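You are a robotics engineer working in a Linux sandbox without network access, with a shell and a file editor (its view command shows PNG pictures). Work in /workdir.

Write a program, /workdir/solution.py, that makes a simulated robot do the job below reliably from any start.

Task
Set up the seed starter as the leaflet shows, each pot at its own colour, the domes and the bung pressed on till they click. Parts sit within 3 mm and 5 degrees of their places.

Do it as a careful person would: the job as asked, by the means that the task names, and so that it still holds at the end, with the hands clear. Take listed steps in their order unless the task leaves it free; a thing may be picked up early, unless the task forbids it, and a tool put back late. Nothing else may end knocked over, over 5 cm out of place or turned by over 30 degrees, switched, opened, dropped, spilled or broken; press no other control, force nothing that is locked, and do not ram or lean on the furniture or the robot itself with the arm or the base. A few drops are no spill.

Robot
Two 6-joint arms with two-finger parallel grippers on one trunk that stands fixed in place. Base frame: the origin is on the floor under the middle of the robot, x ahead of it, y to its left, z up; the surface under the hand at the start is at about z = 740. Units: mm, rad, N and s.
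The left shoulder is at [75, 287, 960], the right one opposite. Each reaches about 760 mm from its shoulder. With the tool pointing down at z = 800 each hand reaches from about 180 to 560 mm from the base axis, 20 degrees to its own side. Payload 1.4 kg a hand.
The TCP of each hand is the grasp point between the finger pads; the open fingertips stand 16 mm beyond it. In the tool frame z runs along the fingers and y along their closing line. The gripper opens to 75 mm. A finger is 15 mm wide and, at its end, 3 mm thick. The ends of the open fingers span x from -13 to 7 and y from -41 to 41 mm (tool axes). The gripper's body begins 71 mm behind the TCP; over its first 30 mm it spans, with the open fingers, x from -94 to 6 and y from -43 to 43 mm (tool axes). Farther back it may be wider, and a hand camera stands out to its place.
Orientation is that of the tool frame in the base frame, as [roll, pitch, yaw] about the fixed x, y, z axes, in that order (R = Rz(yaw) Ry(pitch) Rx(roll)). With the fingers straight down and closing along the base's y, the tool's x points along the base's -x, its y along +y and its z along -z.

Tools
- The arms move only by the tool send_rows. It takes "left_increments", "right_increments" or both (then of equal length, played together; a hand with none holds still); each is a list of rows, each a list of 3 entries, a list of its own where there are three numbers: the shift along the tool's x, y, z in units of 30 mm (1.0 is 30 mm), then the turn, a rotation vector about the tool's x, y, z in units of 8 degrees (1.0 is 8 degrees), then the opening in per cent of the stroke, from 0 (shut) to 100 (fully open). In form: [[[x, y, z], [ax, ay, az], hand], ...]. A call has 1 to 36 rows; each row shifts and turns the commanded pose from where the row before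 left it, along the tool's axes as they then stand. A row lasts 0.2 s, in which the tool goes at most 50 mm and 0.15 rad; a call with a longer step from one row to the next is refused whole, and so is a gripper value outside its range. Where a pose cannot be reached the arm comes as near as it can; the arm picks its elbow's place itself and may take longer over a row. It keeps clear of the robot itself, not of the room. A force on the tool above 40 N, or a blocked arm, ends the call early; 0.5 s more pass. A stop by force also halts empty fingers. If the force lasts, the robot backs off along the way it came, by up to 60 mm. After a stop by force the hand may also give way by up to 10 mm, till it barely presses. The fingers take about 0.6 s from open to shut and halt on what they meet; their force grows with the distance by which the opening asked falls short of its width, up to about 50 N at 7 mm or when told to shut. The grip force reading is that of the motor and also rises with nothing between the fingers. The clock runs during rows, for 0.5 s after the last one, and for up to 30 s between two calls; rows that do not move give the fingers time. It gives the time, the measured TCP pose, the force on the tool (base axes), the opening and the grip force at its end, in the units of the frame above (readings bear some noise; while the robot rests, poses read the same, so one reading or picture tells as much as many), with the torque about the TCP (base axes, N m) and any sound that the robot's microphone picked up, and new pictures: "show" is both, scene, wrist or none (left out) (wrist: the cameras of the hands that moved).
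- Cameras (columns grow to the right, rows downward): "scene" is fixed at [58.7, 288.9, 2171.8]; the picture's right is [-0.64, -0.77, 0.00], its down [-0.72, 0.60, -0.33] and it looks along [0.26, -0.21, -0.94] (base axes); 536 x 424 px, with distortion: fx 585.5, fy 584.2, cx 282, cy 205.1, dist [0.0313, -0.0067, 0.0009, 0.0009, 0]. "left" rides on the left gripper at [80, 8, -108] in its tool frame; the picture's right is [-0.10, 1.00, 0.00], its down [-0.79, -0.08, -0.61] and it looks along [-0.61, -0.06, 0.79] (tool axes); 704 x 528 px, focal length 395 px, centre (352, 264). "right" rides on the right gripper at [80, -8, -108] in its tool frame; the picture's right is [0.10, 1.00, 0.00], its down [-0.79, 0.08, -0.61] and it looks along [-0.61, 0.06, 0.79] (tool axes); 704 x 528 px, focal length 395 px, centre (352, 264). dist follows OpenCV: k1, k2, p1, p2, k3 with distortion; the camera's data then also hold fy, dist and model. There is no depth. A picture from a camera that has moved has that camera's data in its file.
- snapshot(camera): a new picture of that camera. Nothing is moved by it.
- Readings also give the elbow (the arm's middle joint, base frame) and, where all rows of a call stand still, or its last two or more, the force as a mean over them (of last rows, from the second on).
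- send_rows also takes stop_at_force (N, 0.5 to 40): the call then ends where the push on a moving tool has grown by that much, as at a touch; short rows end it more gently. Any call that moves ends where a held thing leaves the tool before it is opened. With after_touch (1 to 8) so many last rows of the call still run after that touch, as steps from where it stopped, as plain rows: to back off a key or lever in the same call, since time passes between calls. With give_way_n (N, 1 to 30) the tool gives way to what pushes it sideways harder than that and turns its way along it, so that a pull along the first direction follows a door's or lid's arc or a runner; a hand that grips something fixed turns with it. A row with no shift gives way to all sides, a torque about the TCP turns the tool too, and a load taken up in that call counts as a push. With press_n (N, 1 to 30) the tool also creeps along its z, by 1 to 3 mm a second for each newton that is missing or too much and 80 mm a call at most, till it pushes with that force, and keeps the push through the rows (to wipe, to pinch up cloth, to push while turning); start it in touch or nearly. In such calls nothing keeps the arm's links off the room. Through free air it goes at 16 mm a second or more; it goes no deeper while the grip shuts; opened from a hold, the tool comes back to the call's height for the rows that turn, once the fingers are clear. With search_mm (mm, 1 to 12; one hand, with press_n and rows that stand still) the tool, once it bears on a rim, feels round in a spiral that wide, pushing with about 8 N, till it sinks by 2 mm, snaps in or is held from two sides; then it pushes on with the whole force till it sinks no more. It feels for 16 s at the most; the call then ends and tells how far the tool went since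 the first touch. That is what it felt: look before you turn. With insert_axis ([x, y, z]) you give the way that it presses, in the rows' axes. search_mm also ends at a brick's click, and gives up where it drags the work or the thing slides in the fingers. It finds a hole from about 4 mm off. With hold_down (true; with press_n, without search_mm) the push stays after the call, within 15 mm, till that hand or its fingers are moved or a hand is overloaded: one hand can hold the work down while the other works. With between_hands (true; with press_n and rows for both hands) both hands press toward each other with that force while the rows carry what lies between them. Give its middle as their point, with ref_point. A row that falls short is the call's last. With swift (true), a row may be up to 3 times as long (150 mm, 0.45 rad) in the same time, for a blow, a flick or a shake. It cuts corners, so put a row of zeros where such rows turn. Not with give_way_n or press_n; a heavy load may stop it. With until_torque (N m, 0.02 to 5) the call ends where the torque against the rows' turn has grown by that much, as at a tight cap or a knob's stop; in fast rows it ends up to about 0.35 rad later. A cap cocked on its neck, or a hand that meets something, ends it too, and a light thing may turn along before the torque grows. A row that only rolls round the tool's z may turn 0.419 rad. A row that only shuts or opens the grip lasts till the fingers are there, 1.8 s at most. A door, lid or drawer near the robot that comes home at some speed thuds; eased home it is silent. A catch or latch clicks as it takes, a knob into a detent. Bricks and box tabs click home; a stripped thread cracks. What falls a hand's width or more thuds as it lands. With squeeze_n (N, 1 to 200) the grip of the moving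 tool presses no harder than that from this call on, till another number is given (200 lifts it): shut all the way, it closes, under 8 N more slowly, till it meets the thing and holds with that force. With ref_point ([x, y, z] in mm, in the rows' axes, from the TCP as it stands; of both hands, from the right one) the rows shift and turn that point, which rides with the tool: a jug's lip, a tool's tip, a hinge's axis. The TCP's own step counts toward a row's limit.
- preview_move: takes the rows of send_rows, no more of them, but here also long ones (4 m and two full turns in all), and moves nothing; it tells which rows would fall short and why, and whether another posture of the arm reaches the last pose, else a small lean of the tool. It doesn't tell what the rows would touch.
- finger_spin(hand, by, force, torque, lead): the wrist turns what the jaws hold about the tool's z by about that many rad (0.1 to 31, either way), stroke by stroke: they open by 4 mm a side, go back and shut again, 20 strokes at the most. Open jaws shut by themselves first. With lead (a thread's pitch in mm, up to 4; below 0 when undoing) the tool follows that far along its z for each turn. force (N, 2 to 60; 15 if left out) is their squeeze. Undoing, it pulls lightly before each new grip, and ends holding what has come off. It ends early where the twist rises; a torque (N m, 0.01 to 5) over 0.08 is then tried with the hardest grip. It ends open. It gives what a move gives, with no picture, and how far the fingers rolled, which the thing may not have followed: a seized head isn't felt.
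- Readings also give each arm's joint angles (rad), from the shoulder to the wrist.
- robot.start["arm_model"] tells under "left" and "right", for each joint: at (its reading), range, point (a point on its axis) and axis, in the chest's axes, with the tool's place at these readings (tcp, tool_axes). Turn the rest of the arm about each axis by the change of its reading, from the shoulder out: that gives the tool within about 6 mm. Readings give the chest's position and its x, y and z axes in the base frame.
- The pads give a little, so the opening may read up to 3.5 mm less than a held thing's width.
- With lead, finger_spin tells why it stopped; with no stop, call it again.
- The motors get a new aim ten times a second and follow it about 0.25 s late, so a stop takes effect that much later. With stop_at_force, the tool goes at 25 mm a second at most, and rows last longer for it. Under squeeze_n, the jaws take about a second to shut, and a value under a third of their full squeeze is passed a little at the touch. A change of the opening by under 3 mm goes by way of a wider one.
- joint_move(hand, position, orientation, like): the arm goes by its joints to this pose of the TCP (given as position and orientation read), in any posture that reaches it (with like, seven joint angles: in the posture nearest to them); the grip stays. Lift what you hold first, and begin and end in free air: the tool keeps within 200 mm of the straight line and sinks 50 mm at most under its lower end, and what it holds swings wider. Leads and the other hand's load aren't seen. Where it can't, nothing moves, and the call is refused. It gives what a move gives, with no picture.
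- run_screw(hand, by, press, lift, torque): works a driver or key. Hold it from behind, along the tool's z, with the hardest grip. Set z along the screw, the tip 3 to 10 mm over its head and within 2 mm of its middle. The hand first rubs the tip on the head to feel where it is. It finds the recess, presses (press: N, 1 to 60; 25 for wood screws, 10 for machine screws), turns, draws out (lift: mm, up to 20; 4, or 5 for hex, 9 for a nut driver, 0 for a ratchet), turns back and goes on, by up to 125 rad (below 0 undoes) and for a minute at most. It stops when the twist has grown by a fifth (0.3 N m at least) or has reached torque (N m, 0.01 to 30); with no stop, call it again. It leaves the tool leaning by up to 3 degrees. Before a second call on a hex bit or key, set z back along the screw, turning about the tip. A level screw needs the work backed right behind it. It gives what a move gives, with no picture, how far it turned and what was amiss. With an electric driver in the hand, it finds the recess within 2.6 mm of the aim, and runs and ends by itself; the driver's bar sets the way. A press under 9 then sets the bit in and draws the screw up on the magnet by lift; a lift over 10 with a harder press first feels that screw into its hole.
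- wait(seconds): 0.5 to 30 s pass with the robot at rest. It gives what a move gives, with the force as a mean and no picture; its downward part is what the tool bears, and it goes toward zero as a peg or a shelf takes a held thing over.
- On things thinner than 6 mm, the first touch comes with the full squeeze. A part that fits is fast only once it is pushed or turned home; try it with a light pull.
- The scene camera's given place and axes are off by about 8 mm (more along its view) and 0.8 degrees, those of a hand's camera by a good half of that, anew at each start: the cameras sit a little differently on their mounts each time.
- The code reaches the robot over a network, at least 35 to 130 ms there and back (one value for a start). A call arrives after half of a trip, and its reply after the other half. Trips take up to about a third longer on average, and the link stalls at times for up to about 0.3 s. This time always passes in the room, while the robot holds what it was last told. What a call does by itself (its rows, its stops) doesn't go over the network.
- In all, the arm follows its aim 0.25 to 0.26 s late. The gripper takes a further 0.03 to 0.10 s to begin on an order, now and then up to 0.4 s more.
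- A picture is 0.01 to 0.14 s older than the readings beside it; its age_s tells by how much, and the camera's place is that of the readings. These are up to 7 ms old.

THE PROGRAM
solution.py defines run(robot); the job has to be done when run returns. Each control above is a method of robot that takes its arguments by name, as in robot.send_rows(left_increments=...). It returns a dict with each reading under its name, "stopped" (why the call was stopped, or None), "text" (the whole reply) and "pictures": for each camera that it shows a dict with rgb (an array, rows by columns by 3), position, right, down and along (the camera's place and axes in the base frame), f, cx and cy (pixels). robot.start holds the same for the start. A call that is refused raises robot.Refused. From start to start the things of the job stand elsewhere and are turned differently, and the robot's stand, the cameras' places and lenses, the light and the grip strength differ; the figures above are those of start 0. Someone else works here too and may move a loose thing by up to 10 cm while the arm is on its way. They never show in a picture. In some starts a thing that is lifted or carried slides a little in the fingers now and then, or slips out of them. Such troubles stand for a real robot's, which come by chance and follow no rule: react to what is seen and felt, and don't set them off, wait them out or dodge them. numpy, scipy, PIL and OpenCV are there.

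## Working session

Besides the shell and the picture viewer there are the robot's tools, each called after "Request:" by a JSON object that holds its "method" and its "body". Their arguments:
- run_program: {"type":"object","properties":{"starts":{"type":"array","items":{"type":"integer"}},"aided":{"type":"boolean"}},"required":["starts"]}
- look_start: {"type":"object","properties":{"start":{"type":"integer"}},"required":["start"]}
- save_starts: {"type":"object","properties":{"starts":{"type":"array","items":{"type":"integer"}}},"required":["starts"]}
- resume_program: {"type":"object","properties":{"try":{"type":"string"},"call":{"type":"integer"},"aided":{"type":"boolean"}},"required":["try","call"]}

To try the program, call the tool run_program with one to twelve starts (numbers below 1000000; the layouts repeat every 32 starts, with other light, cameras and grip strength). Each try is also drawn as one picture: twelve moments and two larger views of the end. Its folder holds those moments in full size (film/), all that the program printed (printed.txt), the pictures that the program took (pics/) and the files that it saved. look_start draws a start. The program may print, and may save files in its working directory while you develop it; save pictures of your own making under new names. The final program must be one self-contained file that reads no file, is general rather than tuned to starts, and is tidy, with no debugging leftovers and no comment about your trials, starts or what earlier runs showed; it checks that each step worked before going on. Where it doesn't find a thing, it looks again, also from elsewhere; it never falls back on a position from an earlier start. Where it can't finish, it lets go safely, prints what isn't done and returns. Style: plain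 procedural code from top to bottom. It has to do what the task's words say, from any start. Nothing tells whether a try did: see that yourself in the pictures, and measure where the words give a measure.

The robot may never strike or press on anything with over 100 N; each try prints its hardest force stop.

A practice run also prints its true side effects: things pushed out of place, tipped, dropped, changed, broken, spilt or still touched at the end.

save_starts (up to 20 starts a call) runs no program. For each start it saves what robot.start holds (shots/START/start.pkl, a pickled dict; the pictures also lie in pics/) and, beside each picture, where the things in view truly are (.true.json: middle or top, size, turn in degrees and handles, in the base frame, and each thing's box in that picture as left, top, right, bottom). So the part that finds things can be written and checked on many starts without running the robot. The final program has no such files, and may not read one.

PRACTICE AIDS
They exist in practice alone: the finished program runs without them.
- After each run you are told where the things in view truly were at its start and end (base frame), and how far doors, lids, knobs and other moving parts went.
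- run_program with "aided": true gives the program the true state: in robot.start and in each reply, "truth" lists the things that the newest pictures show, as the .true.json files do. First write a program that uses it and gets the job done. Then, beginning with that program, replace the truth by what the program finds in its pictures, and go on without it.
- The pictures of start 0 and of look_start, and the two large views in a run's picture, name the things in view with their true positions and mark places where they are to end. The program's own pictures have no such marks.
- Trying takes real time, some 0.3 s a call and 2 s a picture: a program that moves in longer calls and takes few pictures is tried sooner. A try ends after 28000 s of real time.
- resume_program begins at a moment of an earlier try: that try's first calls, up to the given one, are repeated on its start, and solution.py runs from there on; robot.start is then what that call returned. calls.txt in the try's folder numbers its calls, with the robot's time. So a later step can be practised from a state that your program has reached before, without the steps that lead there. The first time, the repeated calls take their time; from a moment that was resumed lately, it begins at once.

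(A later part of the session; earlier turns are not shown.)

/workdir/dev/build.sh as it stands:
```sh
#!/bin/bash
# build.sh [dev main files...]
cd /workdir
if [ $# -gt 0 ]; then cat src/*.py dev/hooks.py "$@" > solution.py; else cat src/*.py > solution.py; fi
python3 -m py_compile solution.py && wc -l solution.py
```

```bash
cd /workdir && cat solution.py | sed -n 1,420p
```

```text
"""Sets up the seed starter: float, deck, pots, compost blocks, domes and bung, in the leaflet's order.

The outlines of the kit's parts are fitted to the pictures of the hand cameras, which also tells how far the
arms are from where they are read. Each part is taken, measured in the fingers, lined up over its seat and let
down. It is checked by eye, or by its click, before the next one is taken.
"""
from itertools import product

import cv2
import numpy as np
from scipy.spatial import ConvexHull
from scipy.spatial.transform import Rotation


class Trouble(Exception):
    """A step did not go as it should."""


def check(condition, complaint):
    if not condition:
        raise Trouble(complaint)


# ---------------------------------------------------------------- poses

UP = np.array([0.0, 0.0, 1.0])


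def turn(vector):
    return Rotation.from_rotvec(vector).as_matrix()


def turn_of(matrix):
    return Rotation.from_matrix(matrix).as_rotvec()


def pose(position=(0, 0, 0), axes=np.eye(3)):
    result = np.eye(4)
    result[:3, :3], result[:3, 3] = axes, position
    return result


def upright(position, yaw=0.0):
    return pose(position, turn(UP * yaw))


def carry(frame, points):
    return np.asarray(points, float) @ frame[:3, :3].T + frame[:3, 3]


def shifted(frame, shift):
    return pose(frame[:3, 3] + shift, frame[:3, :3])


def twisted(frame, twist, pivot):
    """The frame turned about a pivot by twist[3:] and shifted by twist[:3]."""
    axes = turn(twist[3:])
    return pose(pivot + axes @ (frame[:3, 3] - pivot) + twist[:3], axes @ frame[:3, :3])


def twist_between(a, b):
    return np.r_[b[:3, 3] - a[:3, 3], turn_of(b[:3, :3] @ a[:3, :3].T)]


def yaw_of(frame):
    return np.arctan2(frame[1, 0] - frame[0, 1], frame[0, 0] + frame[1, 1])


def unit(vectors):
    return vectors / (np.linalg.norm(vectors, axis=-1, keepdims=True) + 1e-12)


def soft_step(x):
    return 0.5 + 0.5 * np.tanh(x)


inv = np.linalg.inv
norm = np.linalg.norm

# ---------------------------------------------------------------- shapes


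def rim(radius, z, half, at):
    """Points and outward normals round a circle, or along the sides of a rounded rectangle."""
    if not any(half):
        angle = np.linspace(0, 2 * np.pi, max(24, int(radius * 2.6)), endpoint=False)
        out = np.c_[np.cos(angle), np.sin(angle), 0 * angle]
        return out * radius + [*at, z], out
    points, normals = [], []
    for axis in (0, 1):
        count = max(2, int(half[1 - axis] / 2))
        for side in (-1, 1):
            line = np.zeros((count, 3))
            line[:, axis] = side * (half[axis] + radius)
            line[:, 1 - axis] = half[1 - axis] * (2 * np.arange(count) + 1 - count) / count
            points.append(line + [*at, z])
            normals.append(np.tile(np.eye(3)[axis] * side, (count, 1)))
    return np.vstack(points), np.vstack(normals)


def hull(points):
    planes = ConvexHull(points).equations
    centre = (points.min(0) + points.max(0)) / 2
    return {"planes": planes[np.unique(planes.round(3), axis=0, return_index=True)[1]],
            "centre": centre, "reach": norm(points - centre, axis=1).max()}


def solid(colour, profile, half=(0, 0), at=(0, 0), clear=False):
    """A convex body: a (radius, z) profile swept round an axis or round a rectangle."""
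    profile = np.array(profile, float)
    step = unit(np.diff(profile, axis=0))
    slopes = np.vstack([[0, -1], np.c_[step[:, 1], -step[:, 0]], [0, 1]])
    points, across, below, above = [], [], [], []
    for i, (radius, z) in enumerate(profile):
        ring, out = rim(radius, z, half, at)
        points.append(ring)
        across.append(out)
        below.append(out * slopes[i, 0] + UP * slopes[i, 1])
        above.append(out * slopes[i + 1, 0] + UP * slopes[i + 1, 1])
    angle = (np.arange(16) + 0.5) * np.pi / 8
    out = np.c_[np.cos(angle), np.sin(angle)]
    corners = np.vstack([np.c_[np.sign(out) * half + out * r + at, np.full(16, z)] for r, z in profile])
    return {"colour": colour, "profile": profile, "slopes": slopes, "half": half, "at": at, "clear": clear,
            "points": np.vstack(points), "along": np.cross(UP, np.vstack(across)),
            "below": np.vstack(below), "above": np.vstack(above), **hull(corners)}


def mark(colour, radius, z, side, half=(0, 0), at=(0, 0), halves=(True, True), sunk=False):
    """An edge within a thing's outline, on its near or far half or both. The colour lies on the
    given side of it: "out" from the axis, "in" towards it, "below" or "above"."""
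    points, out = rim(radius, z, half, at)
    away = {"out": -out, "in": out, "below": 0 * out + UP, "above": 0 * out - UP}[side]
    return {"colour": colour, "points": points, "along": np.cross(UP, out), "out": out, "away": away,
            "halves": halves, "sunk": sunk}


def solid_outline(body, eye):
    """Points of a body's outline as seen from the eye, with its direction and outward normal there."""
    to_eye = eye - body["points"]
    edge = (to_eye * body["below"]).sum(1) * (to_eye * body["above"]).sum(1) < 0
    points, along = [body["points"][edge]], [body["along"][edge]]
    away = [unit(body["below"][edge] + body["above"][edge])]
    signs = [(1, 1), (1, -1), (-1, 1), (-1, -1)] if any(body["half"]) else [(0, 0)]
    for (r0, z0), (r1, z1), (nr, nz) in zip(body["profile"], body["profile"][1:], body["slopes"][1:]):
        count = max(1, int(np.hypot(r1 - r0, z1 - z0) / 2.5))
        part = (np.arange(count) + 0.5)[:, None] / count
        for sign in signs:
            centre = np.multiply(sign, body["half"]) + body["at"]
            offset = eye[:2] - centre
            cosine = (r0 - nz * (eye[2] - z0) / nr) / (norm(offset) + 1e-9)
            for side in (-1, 1) if abs(cosine) < 1 else ():
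                angle = np.arctan2(offset[1], offset[0]) + side * np.arccos(cosine)
                out = np.array([np.cos(angle), np.sin(angle), 0])
                if (out[:2] * sign >= 0).all():
                    line = out * (r1 - r0) + UP * (z1 - z0)
                    points.append(np.r_[centre, z0] + out * r0 + part * line)
                    along.append(np.tile(unit(line), (count, 1)))
                    away.append(np.tile(out * nr + UP * nz, (count, 1)))
    return np.vstack(points), np.vstack(along), np.vstack(away)


def mark_outline(edge, eye):
    facing = (unit(eye - edge["points"]) * edge["out"]).sum(1)
    if all(edge["halves"]):
        keep = np.ones(len(facing), bool)
    else:
        keep = facing > 0.15 if edge["halves"][0] else facing < -0.15
    return edge["points"][keep], edge["along"][keep], edge["away"][keep]


def ray_hits(body, eye, points):
    """Where the rays from the eye enter a body: 0 is the eye, 1 the point, infinity a miss."""
    rays = points - eye
    to_centre = body["centre"] - eye
    near = to_centre @ to_centre - (unit(rays) @ to_centre) ** 2 < body["reach"] ** 2
    result = np.full(len(points), np.inf)
    if near.any():
        slope = rays[near] @ body["planes"][:, :3].T
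        cross = -(body["planes"][:, :3] @ eye + body["planes"][:, 3]) / np.where(slope == 0, 1e-9, slope)
        enter = np.where(slope < 0, cross, -np.inf).max(1)
        leave = np.where(slope >= 0, cross, np.inf).min(1)
        result[near] = np.where((enter < leave) & (leave > 0), enter, np.inf)
    return result


# ---------------------------------------------------------------- the kit (mm, each part from its foot)

TABLE, BOARD = 740.0, 748.0
COLOURS = ("purple", "orange", "blue")
POT_HOLES = ((-8, 95), (-8, 29), (-8, -37))
STEM_HOLE, FILLER_HOLE = (20, -105), (-28, -105)
TROUGH_FLOOR, RING_TOP, DECK_SEAT, TROUGH_RIM, DECK_THICKNESS = 8.0, 20.3, 48.0, 56.0, 5.8
POT_SEAT, POT_FLOOR, POT_RIM, DOME_SEAT, BUNG_SEAT = DECK_THICKNESS - 30, 3.5, 48.0, 34.6, DECK_THICKNESS - 8
NEAR, FAR = (True, False), (False, True)


def pot_shape(colour):
    return [solid(colour, [(20, 0), (21, 1), (23.5, 30)]), solid(colour, [(28.3, 30), (28.3, 34.6)]),
            solid(colour, [(24.7, 34.6), (24.7, 47), (23.7, 48)]), mark("light", 21.6, 48, "out")]


def trough_shape():
    profile = [(0.3, 0), (2.9, 1.1), (4, 3.7), (4, 52.3), (2.9, 54.9), (0.3, 56)]
    walls = [solid(None, [(0.3, 2), (0.3, 55.6)], half, np.multiply(at, side))
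             for half, at in (((1.5, 133), (58, 0)), ((58, 1.5), (0, 133))) for side in (-1, 1)]
    return [solid("pale", profile, (59, 134), clear=True),
            mark("light", 0.3, TROUGH_RIM, "out", (56.6, 131.7), sunk=True),
            mark("light", 13, RING_TOP, "out", at=STEM_HOLE), *walls]


def deck_shape():
    half, top = (55.7, 130.7), DECK_THICKNESS
    shape = [solid(None, [(0.3, 0), (0.3, top)], half), solid("shade", [(0.3, top), (0.3, 28)], (2.8, 96), (48, 29)),
             mark("green", 0.3, top, "in", half, halves=FAR), mark("light", 0.3, top, "in", half, halves=NEAR),
             mark("shade", 0.3, 0, "above", half, halves=NEAR)]
    for at, radius in [(hole, 24.6) for hole in POT_HOLES] + [(FILLER_HOLE, 10.9), (STEM_HOLE, 5.9)]:
        shape += [mark("green", radius, top, "out", at=at, halves=NEAR),
                  mark("any", radius, top, "out", at=at, halves=FAR)]
        if radius > 8:
            shape.append(mark("any", radius, 0, "above", at=at, halves=FAR, sunk=True))
    return shape


SHAPES = {
    "trough": trough_shape(),
    "deck": deck_shape(),
    "float": [solid("pale", [(12.6, 0), (12.6, 18.1), (11.1, 19.6)]),
              solid("red", [(3.9, 19.6), (3.9, 75), (1.5, 78)])],
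    "block": [solid("brown", [(15.8, 0), (17.3, 1.5), (20.8, 53.3), (18.7, 56.9)])],
    "dome": [solid("teal", [(28, 4), (28, 37.1), (25, 45), (10, 49.9)], clear=True),
             solid("green", [(7.8, 49.9), (7.8, 63), (6.8, 64)]),
             mark("shade", 28.1, 0, "above", halves=NEAR), mark("shade", 27.8, 0, "above", halves=FAR),
             mark("shade", 28.1, 4, "below")],
    "bung": [solid("yellow", [(8.9, 0), (10.1, 1.5), (10.1, 8)]), solid("yellow", [(15.4, 8), (15.4, 10.9)]),
             solid("yellow", [(11.6, 10.9), (11.6, 25), (10.6, 26)])],
    **{colour: pot_shape(colour) for colour in COLOURS}}

# For each kind: half sizes along x and y, height, and the colour, height and radius of its most telling patch.
SIZES = {"trough": (63, 138, 56), "deck": (56, 131, 28), "float": (13, 13, 78), "block": (21, 21, 68),
         "dome": (28, 28, 64), "bung": (16, 16, 26), **{colour: (29, 29, 48) for colour in COLOURS}}
PATCHES = {"trough": ("pale", 35, 80), "deck": ("green", 5, 80), "float": ("red", 50, 8), "block": ("brown", 35, 20),
           "dome": ("green", 57, 8), "bung": ("yellow", 15, 13), **{colour: (colour, 35, 26) for colour in COLOURS}}

# ---------------------------------------------------------------- the gripper (tool frame)

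STROKE = 75.0
# The edge of the finger on the +y side as its camera sees it: down its back, round the tip and up its pad.
FINGER_EDGE = np.array([[6.3, 22.6, -48.1], [5.8, 7.5, -10.8], [5.8, 2.8, 15.6], [5.3, 0.4, 17.8],
                        [-7.5, -0.3, 14.7], [-54.1, 2.3, -38.3]])
FINGER_CORNER = np.array([5.8, 0.0, 16.5])


def finger_shape(side):
    """The edges of a fully open finger."""
    corners = (FINGER_EDGE + [0, STROKE / 2, 0]) * [1, side, 1]
    shape = []
    for i, count, away in ((0, 14, (0, side, 0)), (1, 10, (0, side, 0)), (3, 4, (0, -side, 0)), (4, 16, (0, -side, 0))):
        line = corners[i + 1] - corners[i]
        shape.append({"colour": "black", "points": corners[i] + np.linspace(0.15, 0.88, count)[:, None] * line,
                      "along": np.tile(unit(line), (count, 1)), "away": np.tile(away, (count, 1)),
                      "out": np.zeros((count, 3)), "halves": (True, True), "sunk": True})
    return shape


def gripper_shape(opening):
    """The fingers and the gripper's body, a little too large, as they hide things from a camera."""
    tip = [[7, -1, 18.5], [7, 3.6, 18.5], [-8.5, -1, 16], [-8.5, 3.6, 16]]
    waist = [[7, -0.5, -10], [7, 8.5, -10], [-32, -0.5, -10], [-32, 8.5, -10]]
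    root = [[7, 1, -57], [7, 29, -57], [-74, 1, -57], [-74, 29, -57], [7, 25, -46]]
    width = max(opening / 2 + 30, 50)
    pieces = [np.array([[x, y, z] for x in (-94, 8) for y in (-width, width) for z in (-240, -55)], float)]
    for side in (-1, 1):
        pieces += [(np.array(piece) + [0, opening / 2, 0]) * [1, side, 1] for piece in (tip + waist, waist + root)]
    return [{"colour": None, "clear": False, **hull(piece)} for piece in pieces]


# ---------------------------------------------------------------- the arms

HANDS = ("left", "right")
JOINTS = [0, 1, 3, 4, 5, 6]
MIDDLE_POSTURE = np.array([0, 0.75, 1.25, 1.1, 1.57, 0])
FRICTION_LAG = np.array([0.0042, 0.0165, 0.0095, 0.009, 0.0095, 0.0075])
JERK = np.array([0.0016, 0.0045, 0.006, 0.004, 0.0028, 0.0026])
STIFFNESS = np.array([80, 80, 80, 10, 10, 10]) * 1000.0
SHOULDER = np.eye(6)[1]
FINGERS_DOWN = np.diag([-1.0, 1.0, -1.0])


def leaning(heading, lean):
    """Tool axes with the fingers closing level and leaning from straight down towards the heading."""
    return turn(UP * heading) @ turn([0, -np.radians(lean), 0]) @ FINGERS_DOWN


def make_arm(start, hand):
    model = start["arm_model"][hand]
    chest = pose(start["chest position"], Rotation.from_matrix(np.transpose(start["chest axes"])).as_matrix())
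    limits = np.array(model["range"])[JOINTS]
    tool = pose(model["tcp"], Rotation.from_matrix(np.transpose(model["tool_axes"])).as_matrix())
    arm = {"at": np.array(model["at"])[JOINTS], "points": carry(chest, np.array(model["point"])[JOINTS]),
           "axes": unit(np.array(model["axis"])[JOINTS] @ chest[:3, :3].T), "tool": chest @ tool,
           "low": limits[:, 0] + [0.05, 0.05, 0.48, 0.05, 0.05, 0.05], "high": limits[:, 1] - 0.05,
           "errors": np.r_[np.zeros(9), np.radians([0.8, 0.3, 0.9])]}
    arm["middle"] = read_tool(arm, MIDDLE_POSTURE)[1][:3]
    return arm


def read_tool(arm, angles):
    """The tool's pose as the motors read it at these angles, and its twist for a turn of each joint."""
    chain, points, axes = np.eye(4), [], []
    for point, axis, step in zip(arm["points"], arm["axes"], turn(arm["axes"] * (angles - arm["at"])[:, None])):
        points.append(carry(chain, point))
        axes.append(chain[:3, :3] @ axis)
        chain = chain @ pose(point - step @ point, step)
    tool = chain @ arm["tool"]
    return tool, np.vstack([np.cross(axes, tool[:3, 3] - points).T, np.transpose(axes)])


def true_tool(arm, angles):
    """The same with the arm's errors (joint zeros, a shift, sag), and the tool's twist for each of those."""
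    zeros, shift, sag = arm["errors"][:6], arm["errors"][6:9], arm["errors"][9:]
    levers = -read_tool(arm, angles)[1][2, 1:4] / 500
    tool, slopes = read_tool(arm, angles + zeros + np.r_[0, sag * levers, 0, 0])
    by_error = np.hstack([slopes - np.vstack([arm["middle"], np.zeros((3, 6))]),
                          np.eye(6)[:, :3], slopes[:, 1:4] * levers])
    return shifted(tool, shift - arm["middle"] @ zeros), slopes, by_error


def slopes_at(tool, slopes, point):
    """The twist of a point that rides on the tool for a turn of each joint."""
    return np.vstack([slopes[:3] + np.cross(slopes[3:].T, point - tool[:3, 3]).T, slopes[3:]])


def bend_at(hand, target):
    """The bend that is left in the elbow with the tool at this pose, or 0 if it cannot stand there."""
    angles, miss = solve_angles(hand["arm"], true_tool, target, MIDDLE_POSTURE)
    return angles[2] if miss < 1 else 0.0


def heading_to(hand, point):
    x, y = (point - hand["arm"]["points"][0])[:2]
    return np.arctan2(y, x)


def joint_step(slopes, miss, low, high):
    """The turns of the joints, within bounds, that take away most of a miss."""
    step, free = np.zeros(6), high > low
    while free.any():
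        columns, left_over = slopes[:, free], miss - slopes @ (step * ~free)
        step[free] = np.linalg.solve(columns.T @ columns + 9 * np.eye(free.sum()), columns.T @ left_over)
        beyond = np.maximum(low - step, step - high)
        if beyond.max() <= 1e-9:
            break
        free[beyond.argmax()] = False
        step = np.clip(step, low, high)
    return step


def solve_angles(arm, model, target, angles, slack=0.0):
    """Joint angles that bring the tool to the target, and by how many mm they miss it."""
    scale = np.array([1, 1, 1, 250, 250, 250])
    low, high = np.minimum(arm["low"] - slack, angles), np.maximum(arm["high"] + slack, angles)
    for _ in range(30):
        tool, slopes = model(arm, angles)[:2]
        miss = twist_between(tool, target) * scale
        step = joint_step(slopes * scale[:, None], miss, low - angles, high - angles)
        angles = angles + step * 0.3 / max(0.3, abs(step).max())
        if abs(step).max() < 1e-4:
            break
    return angles, norm(miss)

# ---------------------------------------------------------------- pictures

WOOD_TINT = np.array([0.19, -0.38])
COLOURLESS = ("light", "shade", "any")


def tint(rgb):
    """Red and blue against green, and brightness, all as logarithms."""
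    logs = np.log(np.maximum(rgb, 0) + 8)
    return logs[..., 0] - logs[..., 1], logs[..., 2] - logs[..., 1], logs[..., 1]


def make_view(picture):
    """A picture made ready for measuring, with the camera's pose as the robot reads it."""
    rgb = np.asarray(picture["rgb"]).astype(np.float32)
    focal = np.array([picture["f"], picture.get("fy", picture["f"])])
    centre = np.array([picture["cx"], picture["cy"]]) - 0.5
    if picture.get("dist") is not None:
        lens = np.array([[focal[0], 0, centre[0]], [0, focal[1], centre[1]], [0, 0, 1]])
        rgb = cv2.undistort(rgb, lens, np.asarray(picture["dist"], float))
    rgb = cv2.GaussianBlur(rgb, (0, 0), 0.6)
    red, blue, light = tint(rgb[::4, ::4])
    wood = (red > 0.06) & (red < 0.4) & (blue < -0.22) & (blue > -0.65)
    cast = np.zeros(2)
    if wood.mean() > 0.1:
        cast = np.clip([np.median(red[wood]), np.median(blue[wood])] - WOOD_TINT, -0.06, 0.06)
    axes = Rotation.from_matrix(np.column_stack([picture["right"], picture["down"], picture["along"]]))
    return {"rgb": rgb, "focal": focal, "centre": centre, "cast": cast, "maps": {},
            "light": np.percentile(light, 75), "camera": pose(picture["position"], axes.as_matrix())}


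def likeness(colour, rgb, view):
    """How much these pixels look like a colour, from 0 to 1."""
    red, blue, light = tint(rgb)
    red, blue, light = red - view["cast"][0], blue - view["cast"][1], light - view["light"]
    tests = {"green": (-0.15 - red, 0.12 - blue, blue + 0.65),
             "blue": (-0.08 - red, blue - 0.1),
             "purple": (red - 0.06, blue - 0.08),
             "orange": (red - 0.37, -0.55 - blue),
             "red": (red - 0.42, blue + 0.55, 0.12 - blue),
             "yellow": (0.27 - red, red + 0.15, -0.62 - blue),
             "brown": ((-0.42 - light) / 3, red + 0.06, 0.36 - red, blue + 0.4, 0.12 - blue),
             "pale": (blue - red + 0.36, red + 0.2, 0.2 - blue, (light + 1) / 3),
             "teal": (-0.01 - red, red + 0.25, 0.1 - blue),
             "black": ((-0.3 - light) / 3, 0.2 - red)}[colour]
    return np.prod([soft_step(test / 0.07) for test in tests], axis=0)


def contrast(colour, inner, outer, view):
    """How much two rows of pixels look like the inside and the outside of an edge of that colour."""
```

```bash
cd /workdir && sed -n 135,215p runs/043_start67/trace.txt
```

```text
 62 move right [ 428. -136.  967.] err [0.8 0.7 3.2] [ 0.6 -0.6  0.2] elb 1.73
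  fit v063_left 0.3s trough:0.92/61/4.7
 64 move left [558. 360. 783.] err [-1.4 -1.  -0.7] [ 0.1  0.  -0.1] elb 1.42
  fit v065_left 0.2s trough:0.85/20/1.5
 66 ease left [-1.9  0.6 16.9] -> [0.2 0.1 1.1] [-0.3 -0.1 -0.1] .++--. F [-2.3, -0.2, 1.1]
  fit v067_left 0.3s trough:0.45/11/0.8
 69 set_grip 0 F [-2.0, 1.1, -0.5] open 15.4 gf 56.1 elb 1.42 dz -0.1
 70 move left [560. 361. 798.] err [-1.8  0.  -3.3] [-0.   0.4  0.1] elb 1.39
  fit v071_left 0.1s trough:0.86/14/1.2 deck:0.85/425/0.6
  held deck change [0.3 0.5 0. ] [ 0.1 -0.  -0. ] open 15.4 share 0.73 
== checkpoint held71 call 71 time 134.5 real 389
 72 move left [542.  54. 870.] err [0.3 0.5 0.2] [-0.2  0.   0.1] elb 0.84
  fit v073_left 0.5sR trough:0.87/42/2.0 float:0.41/25/1.8 deck:0.85/425/0.0
  fit v074_right 0.3s trough:0.94/143/1.3 float:0.93/41/1.3 deck:0.87/237/1.1
  held deck change [-0. -0.  0.] [ 0.  -0.1  0. ] open 15.4 share 0.72 
 75 ease deck [-2.4  1.8 16.1] -> [1.3 0.6 2.9] [-0.2 -0.2  0.1] -.+--. F [1.5, -1.0, 0.3]
  fit v076_left 0.2s trough:0.95/36/0.6 float:0.49/20/0.9 deck:0.83/425/0.0
  fit v077_right 0.3s trough:0.92/136/0.1 float:0.84/25/0.1 deck:0.88/242/0.2
  held deck change [-0.  0.  0.] [-0.  0. -0.] open 15.4 share 0.75 
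 78 lower 14.0 moved [ -2.9   1.9 -11.7] dq [-0.6 18.1  7.7 -3.7 -0.7 -0.3] F [-3.7, 2.7, -0.9]
 79 feel 5 [-0.5  0.8 35.3] -> [-10.1   5.1  19. ] F [-6.6, 3.0, -1.6]
 80 ease deck [-12.3   6.3   4. ] -> [-0.2  0.5 -1.4] [0.  0.2 0.1] .-+-.. F [2.1, -2.2, -1.1]
  fit v081_left 0.3s trough:1.00/44/1.5 float:1.00/27/2.0 deck:0.79/417/0.0
  fit v082_right 1.0sR trough:0.89/116/0.6 blue:0.48/39/0.6 block 1:0.51/13/0.6 float:0.67/21/0.6 deck:0.72/245/0.6
  find_in blue 0.1s [445.7 358.7 748. ] False 0.48 39 0.83 -> [445.7 358.7 748. ] False 0.48 share 0.83 
  held deck change [-0.  0.  0.] [-0.  0. -0.] open 15.4 share 0.78 
 83 lower 9.7 moved [-2.   2.5 -8. ] dq [-2.1 13.7  2.8 -0.3 -0.1 -0.3] F [-6.3, 3.0, -0.2]
 84 lower 4.7 moved [ 0.2 -0.3 -0.2] dq [ 0.6  1.2 -1.2 -0.5  0.7 -0.1] F [-1.5, 1.6, 0.5]
  fit v085_left 0.2s trough:0.90/63/1.0 float:1.00/33/1.1 deck:0.89/372/0.1
  fit v086_right 0.3s trough:0.91/126/0.1 blue:0.58/38/0.0 float:0.76/23/0.1 deck:0.76/198/0.3
  find_in blue 0.1s [445.7 358.7 748. ] False 0.58 38 0.83 -> [445.7 358.7 748. ] False 0.58 share 0.83 
  held deck change [ 0. -0. -0.] [0. 0. 0.] open 15.4 share 0.63 
  seat miss 5.6 deck [-0.3  0.9  4.6] rot [0.3 0.4 0.1] 0.76/198
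  vs truth: deck [-1.5  0.1 -0.1] tilt 0.5/0 yaw 0.1; trough [-1.3 -0.7  0.3] tilt 0.1/0 yaw -0.0
Trying again: the deck is not down in its seat.
== checkpoint held86 call 86 time 164.1 real 509
 87 move left [542.  54. 870.] err [-1.1  0.  -5.9] [ 0.3  0.6 -0. ] elb 0.84
  fit v088_left 0.3s trough:0.84/42/1.2 float:0.53/20/1.4 deck:0.85/425/0.0
  fit v089_right 0.5s trough:0.92/140/0.2 float:0.51/32/0.2 deck:0.87/237/0.3
  held deck change [-0.1 -0.   0. ] [-0. -0. -0.] open 15.4 share 0.73 
 90 ease deck [-3.   2.  10.8] -> [ 0.3  1.3 -1.6] [0.1 0.1 0.2] --+-.. F [8.8, -5.4, -0.7]
  fit v091_left 0.2s trough:0.94/34/1.0 float:0.27/14/1.2 deck:0.83/425/0.1
  fit v092_right 0.3s trough:0.93/133/0.4 orange:0.47/33/0.4 float:0.50/23/0.3 deck:0.86/243/0.4
  find_in orange 0.1s [441.  448.8 747.8] False 0.47 33 0.81 -> [441.  448.8 747.8] False 0.47 share 0.81 
  held deck change [ 0.1 -0.  -0. ] [ 0. -0.  0.] open 15.4 share 0.76 
 93 lower 9.5 moved [-0.9  1.6 -6.2] dq [-1.7 11.7  0.1  0.3  0.1  0.2] F [-0.1, -0.6, -0.1]
 94 feel 5 [ 0.2  1.5 36.4] -> [-10.    5.5  17.6] F [0.2, 0.5, -1.5]
 96 reset left [  0.2  -1.9  14.4 -38.7   1.6  -0.8]
 96 ease deck [-12.2   6.7   2.6] -> [-2.4  1.7 -0.8] [0.8 1.8 0.1] .+--.. F [-2.6, 1.8, -1.6]
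 97 ease deck [-2.4  1.7 -0.8] -> [-1.   1.8 -2. ] [-0.   0.5  0.2] .-+-.. F [8.2, -5.0, -1.0]
  fit v098_left 0.3s trough:1.00/43/1.5 float:1.00/27/1.8 deck:0.77/416/0.1
  fit v099_right 1.3sR trough:0.89/116/0.3 blue:0.48/38/0.3 float:0.89/21/0.3 deck:0.69/245/0.9
  find_in blue 0.0s [445.5 358.7 748. ] False 0.48 38 0.83 -> [445.5 358.7 748. ] False 0.48 share 0.83 
  held deck change [-0.1  0.1  0. ] [-0.   0.1 -0. ] open 15.4 share 0.78 
 100 lower 8.8 moved [-1.2  1.1 -6.4] dq [ 0.1 11.6  2.1 -3.6  1.9 -1.2] F [0.9, -0.8, -0.9]
 101 feel 5 [-1.   0.2  5.4] -> [-1.1  0.4 -1.4] F [-4.9, 2.3, 1.4]
  fit v102_left 0.3s trough:0.93/123/1.4 float:1.00/36/1.5 deck:0.89/330/0.1
  fit v103_right 0.4s trough:0.91/150/0.4 float:0.89/25/0.3 deck:0.76/151/0.6
  find_in purple 0.1s [449.8 268.9 748.2] False 0.64 55 1.0 -> [449.8 268.9 748.2] False 0.64 share 1.00 
  held deck change [0.1 0.  0. ] [ 0.  -0.4  0. ] open 15.4 share 0.47 
  seat miss 0.6 deck [-0.4  0.1  0.1] rot [-0.   0.1  0.1] 0.76/151
  vs truth: deck [-1.8 -0.6  0.4] tilt 0.1/0 yaw 0.1; trough [-1.5 -0.7  0.3] tilt 0.1/0 yaw -0.0
 105 set_grip 36 F [0.4, -0.7, -0.8] open 36.5 gf 0.1 elb 0.99 dz -0.0
 106 ease left [  0.   0. -20.] -> [-0.9  1.  -3.6] [-0.2 -0.4 -0. ] .-.+.. F [2.3, -1.3, -1.5]
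 108 reset left [ -0.1 -31.9  12.6  -6.1   0.7   0.1]
 108 move left [541.  54. 850.] err [ 1.5 -0.5 -0.7] [ 0.   0.1 -0. ] elb 0.91
  fit v109_left 0.4s trough:0.91/129/0.9 deck:0.93/409/0.4 dome 3:0.30/11/0.9 float:0.97/37/0.9
  seat miss 0.9 deck [ 0.1 -0.2 -0.5] rot [-0.1 -0.1  0. ] 0.93/409
  vs truth: deck [-1.5 -0.6 -0.2] tilt 0.1/0 yaw 0.0; trough [-1.6 -0.4  0.3] tilt 0.1/0 yaw 0.0
===== purple on deck
== checkpoint at109 call 109 time 205.2 real 651
 grip purple left lean 22 yaw -0.08 0.1s
 111 reset left [  0.2   5.1  18.2 -13.1  -4.3  -2. ]
 111 move left [416. 272. 864.] err [ 0.9  0.9 -1.4] [-0.1  0.4 -0.2] elb 1.99
 113 reset right [  1.    8.8 -18.1  11.2  12.   13.9]
 113 move right [ 270. -450.  970.] err [-1.1  0.5 -2.1] [0.5 0.4 0.2] elb 1.83
  fit v114_left 0.4s trough:0.91/131/1.3 deck:0.92/156/1.1 dome 2:0.43/4/1.5 float:0.92/9/1.4
 115 move left [446. 269. 832.] err [0.9 0.5 0.8] [ 0.1  0.  -0. ] elb 1.92
  fit v116_left 0.3s trough:0.88/111/0.8 deck:0.89/141/0.9
 117 ease left [ 0.8  1.3 29.8] -> [ 2.3 -0.2  0.3] [-0.4  1.7  1.4] .+.-.+ F [-0.3, 0.1, 2.1]
 118 ease left [ 2.3 -0.2  0.3] -> [1.3 0.7 0.4] [-0.3  2.   1. ] -..+-- F [0.2, -0.2, -0.4]
```

```bash
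cd /workdir && rm -rf /tmp/src_backup8 && cp -r src /tmp/src_backup8 && dev/build.sh && sed -n 420,800p solution.py
```

```text
1559 solution.py
    """How much two rows of pixels look like the inside and the outside of an edge of that colour."""
    if colour in COLOURLESS:
        step = tint(inner)[2] - tint(outer)[2]
        return np.clip({"light": step, "shade": -step, "any": abs(step)}[colour] / 0.2, 0, 1)
    inside, outside = likeness(colour, inner, view), likeness(colour, outer, view)
    faint = 0.3 * np.clip(np.log((inside + 1e-4) / (outside + 1e-4)), 0, 1)
    if colour == "pale":
        faint = np.maximum(faint, 0.3 * inside)
    return np.clip(1.5 * (inside - outside), faint, 1)


def project(view, points):
    local = carry(inv(view["camera"]), points)
    depth = np.maximum(local[..., 2], 1.0)
    return local[..., :2] / depth[..., None] * view["focal"] + view["centre"], depth


def sample(image, pixels):
    pixels = np.asarray(pixels, np.float32)
    return cv2.remap(image, pixels[..., 0], pixels[..., 1], cv2.INTER_LINEAR, borderMode=cv2.BORDER_REPLICATE)


def in_picture(view, pixels, margin=4):
    return ((pixels > margin) & (pixels < np.array(view["rgb"].shape[1::-1]) - 1 - margin)).all(-1)


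def outline(view, thing, others):
    """The visible edges of a thing: points, their colours, their outward normals in the picture,
    their shares of the whole outline and their weights as measurements."""
    eye = carry(inv(thing["pose"]), view["camera"][:3, 3])
    opaque = [body for body in thing["shape"] if "planes" in body and not body["clear"]]
    pieces = []
    for part in thing["shape"]:
        if part["colour"] is None:
            continue
        if "planes" in part:
            points, along, away = solid_outline(part, eye)
            probe, limit = points + 0.8 * away, np.inf
        else:
            points, along, away = mark_outline(part, eye)
            probe, limit = points + unit(eye - points), -np.inf if part["sunk"] else 1
        keep = np.ones(len(points), bool)
        for body in opaque:
            if body is not part:
                keep &= ray_hits(body, eye, probe) >= limit
        pieces.append((points[keep], along[keep], away[keep], np.full(keep.sum(), part["colour"], "U6")))
    points, along, away, colours = (np.concatenate(column) for column in zip(*pieces))
    points, axes = carry(thing["pose"], points), thing["pose"][:3, :3]
    pixels, depth = project(view, points)
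    tangent = project(view, points + along @ axes.T)[0] - pixels
    normals = unit(tangent[:, ::-1] * [1, -1])
    outward = ((project(view, points + away @ axes.T)[0] - pixels) * normals).sum(1)
    sharp = abs(outward) * depth > 0.12 * view["focal"][0]
    keep = in_picture(view, pixels) & (depth > 25) & sharp
    for other in others:
        if other is not thing and keep.any():
            back = inv(other["pose"])
            eye, local = carry(back, view["camera"][:3, 3]), carry(back, points)
            for body in other["shape"]:
                if "planes" in body and not body["clear"]:
                    keep &= ray_hits(body, eye, local) > 1 - 2.0 / depth
    return {"points": points[keep], "colours": colours[keep], "pixels": pixels[keep],
            "normals": (normals * np.sign(outward)[:, None])[keep], "share": keep[keep] / max(sharp.sum(), 1),
            "weight": np.minimum(norm(tangent, axis=1)[keep] * 2.5 / 4, 1)}


def find_edges(view, edges, reach):
    """For each outline point the offset in pixels to the best edge of its colour, and that edge's strength."""
    if not len(edges["points"]):
        return np.zeros(0), np.zeros(0)
    steps = np.arange(-reach - 2.5, reach + 2.6, 0.5)
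    rgb = sample(view["rgb"], edges["pixels"][:, None] + steps[:, None] * edges["normals"][:, None])
    slope = norm(rgb[:, 2:] - rgb[:, :-2], axis=2)[:, 3:-3]
    before, middle, after = slope[:, :-2], slope[:, 1:-1], slope[:, 2:]
    score = np.zeros(middle.shape)
    for colour in set(edges["colours"]):
        rows = edges["colours"] == colour
        score[rows] = contrast(colour, rgb[rows, 1:-9], rgb[rows, 9:-1], view)
    score *= (middle >= before) & (middle > after)
    score *= middle / (middle + 8)
    steps = steps[5:-5]
    best = np.arange(len(score)), (score * (1 - 0.5 * (steps / reach) ** 2)).argmax(1)
    fine = (after[best] - before[best]) / (2 * (2 * middle[best] - before[best] - after[best]) + 1e-6)
    return steps[best[1]] + 0.5 * np.clip(fine, -0.5, 0.5), score[best]


def edge_slopes(view, edges, pivot):
    """Pixels that each edge point moves along its normal for a twist of the thing about the pivot."""
    local = carry(inv(view["camera"]), edges["points"])
    scaled = edges["normals"] * view["focal"] / local[:, 2:]
    push = np.c_[scaled, -(scaled * local[:, :2]).sum(1) / local[:, 2]] @ view["camera"][:3, :3].T
    return np.c_[push, np.cross(edges["points"] - pivot, push)]


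# ---------------------------------------------------------------- what is known of the room
# Hands, cameras and parts are nodes of a tree. Each has a pose on its parent, and one Kalman filter holds
# the uncertainty of all these poses and of the arms' errors. Every picture refines them together.

PLAY = (1.2, 1.2, 1.2, 0.3, 0.3, 0.3)
ARM_SPREAD = np.r_[np.radians([1, 1.5, 1.5, 3, 3, 4]), 6, 6, 6, np.radians([0.5, 0.5, 0.5])]


def spread_of(spread):
    """A covariance from three spreads in mm and three in degrees."""
    return np.diag(np.r_[spread[:3], np.radians(spread[3:])] ** 2)


def new_states(world, covariance):
    first = len(world["cov"])
    world["cov"] = np.pad(world["cov"], (0, len(covariance)))
    world["cov"][first:, first:] = covariance
    return slice(first, len(world["cov"]))


def add_node(world, name, parent, local, spread, shape=(), kind=None):
    node = {"name": name, "parent": parent, "local": local, "shape": shape, "kind": kind, "support": 0.0,
            "seen": 0.0, "share": 0.0, "lost": False, "states": new_states(world, spread_of(spread))}
    world["nodes"][name] = node
    refresh(world)
    return node


def refresh(world):
    """Work out every node's pose in the base frame."""
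    def place(node):
        if "arm" in node:
            return node["model"][0] @ node["local"]
        return node["local"] if node["parent"] is None else place(node["parent"]) @ node["local"]

    for node in world["nodes"].values():
        if "arm" in node:
            node["model"] = true_tool(node["arm"], node["angles"])
    for node in world["nodes"].values():
        node["pose"] = place(node)


def twists(world, node):
    """The node's twist about the base's origin for a change of each state."""
    result = np.zeros((6, len(world["cov"])))
    while node is not None:
        about = np.eye(6)
        about[:3, 3:] = np.cross(np.eye(3), node["pose"][:3, 3])
        result[:, node["states"]] = about @ np.kron(np.eye(2), node["pose"][:3, :3])
        if "arm" in node:
            result[:, node["arm"]["states"]] = about @ node["model"][2]
        node = node["parent"]
    return result


def nudge(world, change):
    for node in world["nodes"].values():
        step = change[node["states"]]
        node["local"] = node["local"] @ pose(step[:3], turn(step[3:]))
        if "arm" in node:
            node["arm"]["errors"] = node["arm"]["errors"] + change[node["arm"]["states"]]
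    refresh(world)


def loosen(world, node, spread, pivot=(0, 0, 0)):
    """Allow that a node has shifted, and turned about a pivot, by so many mm and degrees along its own axes."""
    about = np.eye(6)
    about[:3, 3:] = np.cross(np.eye(3), pivot)
    world["cov"][node["states"], node["states"]] += about @ spread_of(spread) @ about.T


def remember(world):
    return world["cov"].copy(), [(entry, dict(entry)) for node in world["nodes"].values()
                                 for entry in (node, node.get("arm", node))]


def restore(world, memory):
    world["cov"] = memory[0].copy()
    for entry, values in memory[1]:
        entry.update(values)


def set_node(world, node, parent, place, spread):
    """Put a node on a parent at a pose in the base frame, and forget what was known of it."""
    node.update(parent=parent, local=place if parent is None else inv(parent["pose"]) @ place, lost=False)
    world["cov"][node["states"]] = world["cov"][:, node["states"]] = 0
    loosen(world, node, spread)
    refresh(world)


def parts_of(world):
    """The parts whose places are known."""
    return [node for node in world["nodes"].values() if node["kind"] and not root_of(node)["lost"]]


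def standing(world):
    return [part for part in parts_of(world) if "arm" not in root_of(part)]


def loose(world):
    """The parts that are neither held nor fitted."""
    return [node for node in world["nodes"].values() if node["kind"] and node["parent"] is None]


def held_by(world, hand):
    return next((part for part in parts_of(world) if part["parent"] is hand), None)


def root_of(node):
    return node if node["parent"] is None else root_of(node["parent"])


def take_reply(world, reply):
    """Bring the hands up to date with a reply's readings."""
    world["reply"] = reply
    world["clicks"] += any(word in str(reply.get("heard")) for word in ("snap", "click"))
    for name in HANDS:
        hand = world["nodes"][name]
        reading = pose(reply[name + "_position"], Rotation.from_euler("xyz", reply[name + "_orientation"]).as_matrix())
        angles = np.array(reply[name + "_joint angles"])[JOINTS]
        tool, slopes = read_tool(hand["arm"], angles)
        trust = slopes.T * np.repeat([1 / 0.2, 1 / 0.001], 3) ** 2
        angles += np.linalg.solve(trust @ slopes + np.eye(6) / 0.0006 ** 2, trust @ twist_between(tool, reading))
        kept = np.exp(-np.sqrt(norm(angles - hand["angles"])))
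        hand["local"] = pose(hand["local"][:3, 3] * kept, turn(turn_of(hand["local"][:3, :3]) * kept))
        world["cov"][hand["states"]] *= kept
        world["cov"][:, hand["states"]] *= kept
        loosen(world, hand, np.multiply(PLAY, np.sqrt(1 - kept ** 2)))
        if abs(reply[name + "_opening"] - hand["opening"]) > 0.4:
            hand["opening"] = reply[name + "_opening"]
            hand["shape"] = gripper_shape(hand["opening"])
        hand["angles"], hand["reading"] = angles, reading
    refresh(world)


def make_world(robot):
    start = robot.start
    world = {"robot": robot, "nodes": {}, "cov": np.zeros((0, 0)), "clicks": 0, "surveyed": False}
    add_node(world, "scene camera", None, make_view(start["pictures"]["scene"])["camera"], (5, 5, 12, 0.6, 0.6, 0.6))
    for name, side in zip(HANDS, (1, -1)):
        hand = add_node(world, name, None, np.eye(4), PLAY)
        arm = make_arm(start, name)
        arm["states"] = new_states(world, np.diag(ARM_SPREAD ** 2))
        hand.update(arm=arm, angles=arm["at"], opening=-1.0, grip=100.0, side=side)
        axes = [[-0.0975 * side, -0.7869, -0.6093], [0.9952, -0.077 * side, -0.0598 * side], [0, -0.6122, 0.7907]]
        mount = pose((80, 8 * side, -108), Rotation.from_matrix(axes).as_matrix())
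        hand["camera"] = add_node(world, name + " camera", hand, mount, (2.6, 2.6, 6.5, 0.3, 0.3, 0.3))
        hand["fingers"] = [add_node(world, f"{name} finger {way}", hand, np.eye(4), (0.1, 0.1, 0.1, 0, 0, 0),
                                    finger_shape(way)) for way in (1, -1)]
    take_reply(world, start)
    return world


# ---------------------------------------------------------------- measuring in pictures


def edges_of(world, view, node):
    view["camera"] = view["node"]["pose"]
    hiding = [world["nodes"][name] for name in HANDS] + parts_of(world) if node["kind"] else []
    return outline(view, node, hiding)


def state_slopes(world, view, node, edges):
    return edge_slopes(view, edges, np.zeros(3)) @ (twists(world, node) - twists(world, view["node"]))


def colour_map(view, colour):
    if colour not in view["maps"]:
        view["maps"][colour] = cv2.GaussianBlur(likeness(colour, view["rgb"], view).astype(np.float32), (0, 0), 1.2)
    return view["maps"][colour]


def region_score(view, edges, pixels, gap):
    """For each placing of an outline (rows of pixels), how well it has its colours inside and not outside."""
    total = np.zeros(len(pixels))
    for colour in set(edges["colours"]) - set(COLOURLESS):
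        rows = edges["colours"] == colour
        image, step = colour_map(view, colour), gap * edges["normals"][rows]
        drop = sample(image, pixels[:, rows] - step) - sample(image, pixels[:, rows] + step)
        total += np.maximum(drop, 0) @ edges["weight"][rows]
    return total


def grid(span, step):
    line = np.arange(-int(span / step), int(span / step) + 1) * step
    return np.stack(np.meshgrid(line, line), -1).reshape(-1, 2)


def rough_offsets(world, view, nodes):
    """Slide and roll the outlines of these nodes together, as far as they may be off, to where they fit best."""
    outlines = [edges_of(world, view, node) for node in nodes]
    slopes = np.vstack([state_slopes(world, view, node, edges) for node, edges in zip(nodes, outlines)])
    if len(slopes) < 10:
        return {}
    span = np.clip(3.5 * np.percentile(np.sqrt(((slopes @ world["cov"]) * slopes).sum(1)), 80), 8, 90)
    few = {key: np.concatenate([edges[key] for edges in outlines])[::len(slopes) // 400 + 1] for key in outlines[0]}
    centre = few["pixels"].mean(0)
    size = np.sqrt(((few["pixels"] - centre) ** 2).sum(1).mean())
    step = max(2, span / 22)
    shifts, best = grid(span, step), (0, np.eye(2), np.zeros(2))
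    most = min(0.5 * span / size, 0.2)
    for roll in np.linspace(-most, most, 2 * min(int(most * size / step), 5) + 3):
        rolled = turn(UP * roll)[:2, :2]
        scores = region_score(view, few, (few["pixels"] - centre) @ rolled.T + centre + shifts[:, None], step + 0.5)
        scores *= 1 - 0.15 * (shifts ** 2).sum(1) / span ** 2 - 0.05 * (roll / most) ** 2
        if scores.max() > best[0]:
            best = scores.max(), rolled, shifts[scores.argmax()]
    moves = [(edges["pixels"] - centre) @ (best[1] - np.eye(2)).T + best[2] for edges in outlines]
    return {node["name"]: (edges, (move * edges["normals"]).sum(1), edges["weight"] / 8)
            for node, edges, move in zip(nodes, outlines, moves)}


def fine_offsets(world, view, nodes, reach):
    """The offsets of these nodes' outlines to the nearest edges. Notes how much of each has an edge on it."""
    found = {}
    for node in nodes:
        edges = edges_of(world, view, node)
        offsets, strength = find_edges(view, edges, reach)
        node["seen"], node["share"] = edges["weight"].sum(), edges["share"].sum()
        node["support"] = edges["weight"] @ ((strength > 0.12) & (abs(offsets) < 1.3)) / (node["seen"] + 1e-6)
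        found[node["name"]] = edges, offsets, strength * edges["weight"] / (1 + (2.5 * offsets / reach) ** 2) / 1.5
    return found


def filter_step(world, view, found, moved):
    """One Gauss-Newton step of the filter's update. Gives the whole change so far and the new covariance."""
    size = len(moved)
    information, pull = np.zeros((size, size)), np.zeros(size)
    for name, (edges, offsets, weight) in found.items():
        slopes = state_slopes(world, view, world["nodes"][name], edges)
        information += slopes.T @ (slopes * weight[:, None])
        pull += slopes.T @ (weight * offsets)
    covariance = np.linalg.solve(np.eye(size) + world["cov"] @ information, world["cov"])
    total = covariance @ (pull + information @ moved)
    nudge(world, total - moved)
    return total, (covariance + covariance.T) / 2


def refine(world, view, nodes, first=()):
    """Draw the nodes' outlines onto a picture's edges, leaving out nodes that find too few.
    Gives how much outline ends on an edge."""
    moved, covariance = filter_step(world, view, dict(first), np.zeros(len(world["cov"])))
    used = nodes
    for i, reach in enumerate((7, 5, 4, 3, 2.5, 2, 2)):
        found = fine_offsets(world, view, used, reach)
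        used = [node for node in used if node["seen"] > 2 and (i < 3 or node["support"] > 0.3)]
        moved, covariance = filter_step(world, view, {node["name"]: found[node["name"]] for node in used}, moved)
    world["cov"] = covariance
    fine_offsets(world, view, nodes, 2)
    return sum(node["seen"] * node["support"] for node in nodes)


def fit(world, view, groups):
    """Fit groups of nodes to a picture: from where they are taken to be, or else from a rough search."""
    nodes = [node for group in groups for node in group]
    before = remember(world)
    score = refine(world, view, nodes)
    if any(sum(node["seen"] * (node["support"] - 0.75) for node in group) < 0 for group in groups):
        plain = remember(world)
        restore(world, before)
        rough = [entry for group in groups if group for entry in rough_offsets(world, view, group).items()]
        if refine(world, view, nodes, rough) < 1.04 * score:
            restore(world, plain)


def view_from(camera, picture):
    return {**make_view(picture), "node": camera, "camera": camera["pose"]}


def candidates(view, kind, area, rest, count):
    """Places in an area (x0, x1, y0, y1) where a view from above shows a patch like that of this kind."""
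    colour, height, radius = PATCHES[kind]
    x, y = np.meshgrid(np.arange(area[0], area[1], 2.0), np.arange(area[2], area[3], 2.0))
    pixels = project(view, np.dstack([x, y, 0 * x + BOARD + rest[2, 3] + height]))[0]
    plan = sample(colour_map(view, colour), pixels) * in_picture(view, pixels)
    blob = cv2.GaussianBlur(plan, (0, 0), radius / 3) - 0.8 * cv2.GaussianBlur(plan, (0, 0), radius / 1.5)
    peaks = np.argwhere((blob >= cv2.dilate(blob, np.ones((11, 11)))) & (blob > 0.01))
    peaks = sorted(map(tuple, peaks), key=lambda peak: -blob[peak])[:count]
    return [np.array([x[peak], y[peak]]) for peak in peaks]


def search(world, view, kind, area, rest):
    """Poses at which a part of this kind seems to rest in the area, each with a score, the best first."""
    view["camera"] = view["node"]["pose"]
    large = kind in ("trough", "deck")
    hands = [world["nodes"][name] for name in HANDS]
    results = []
```

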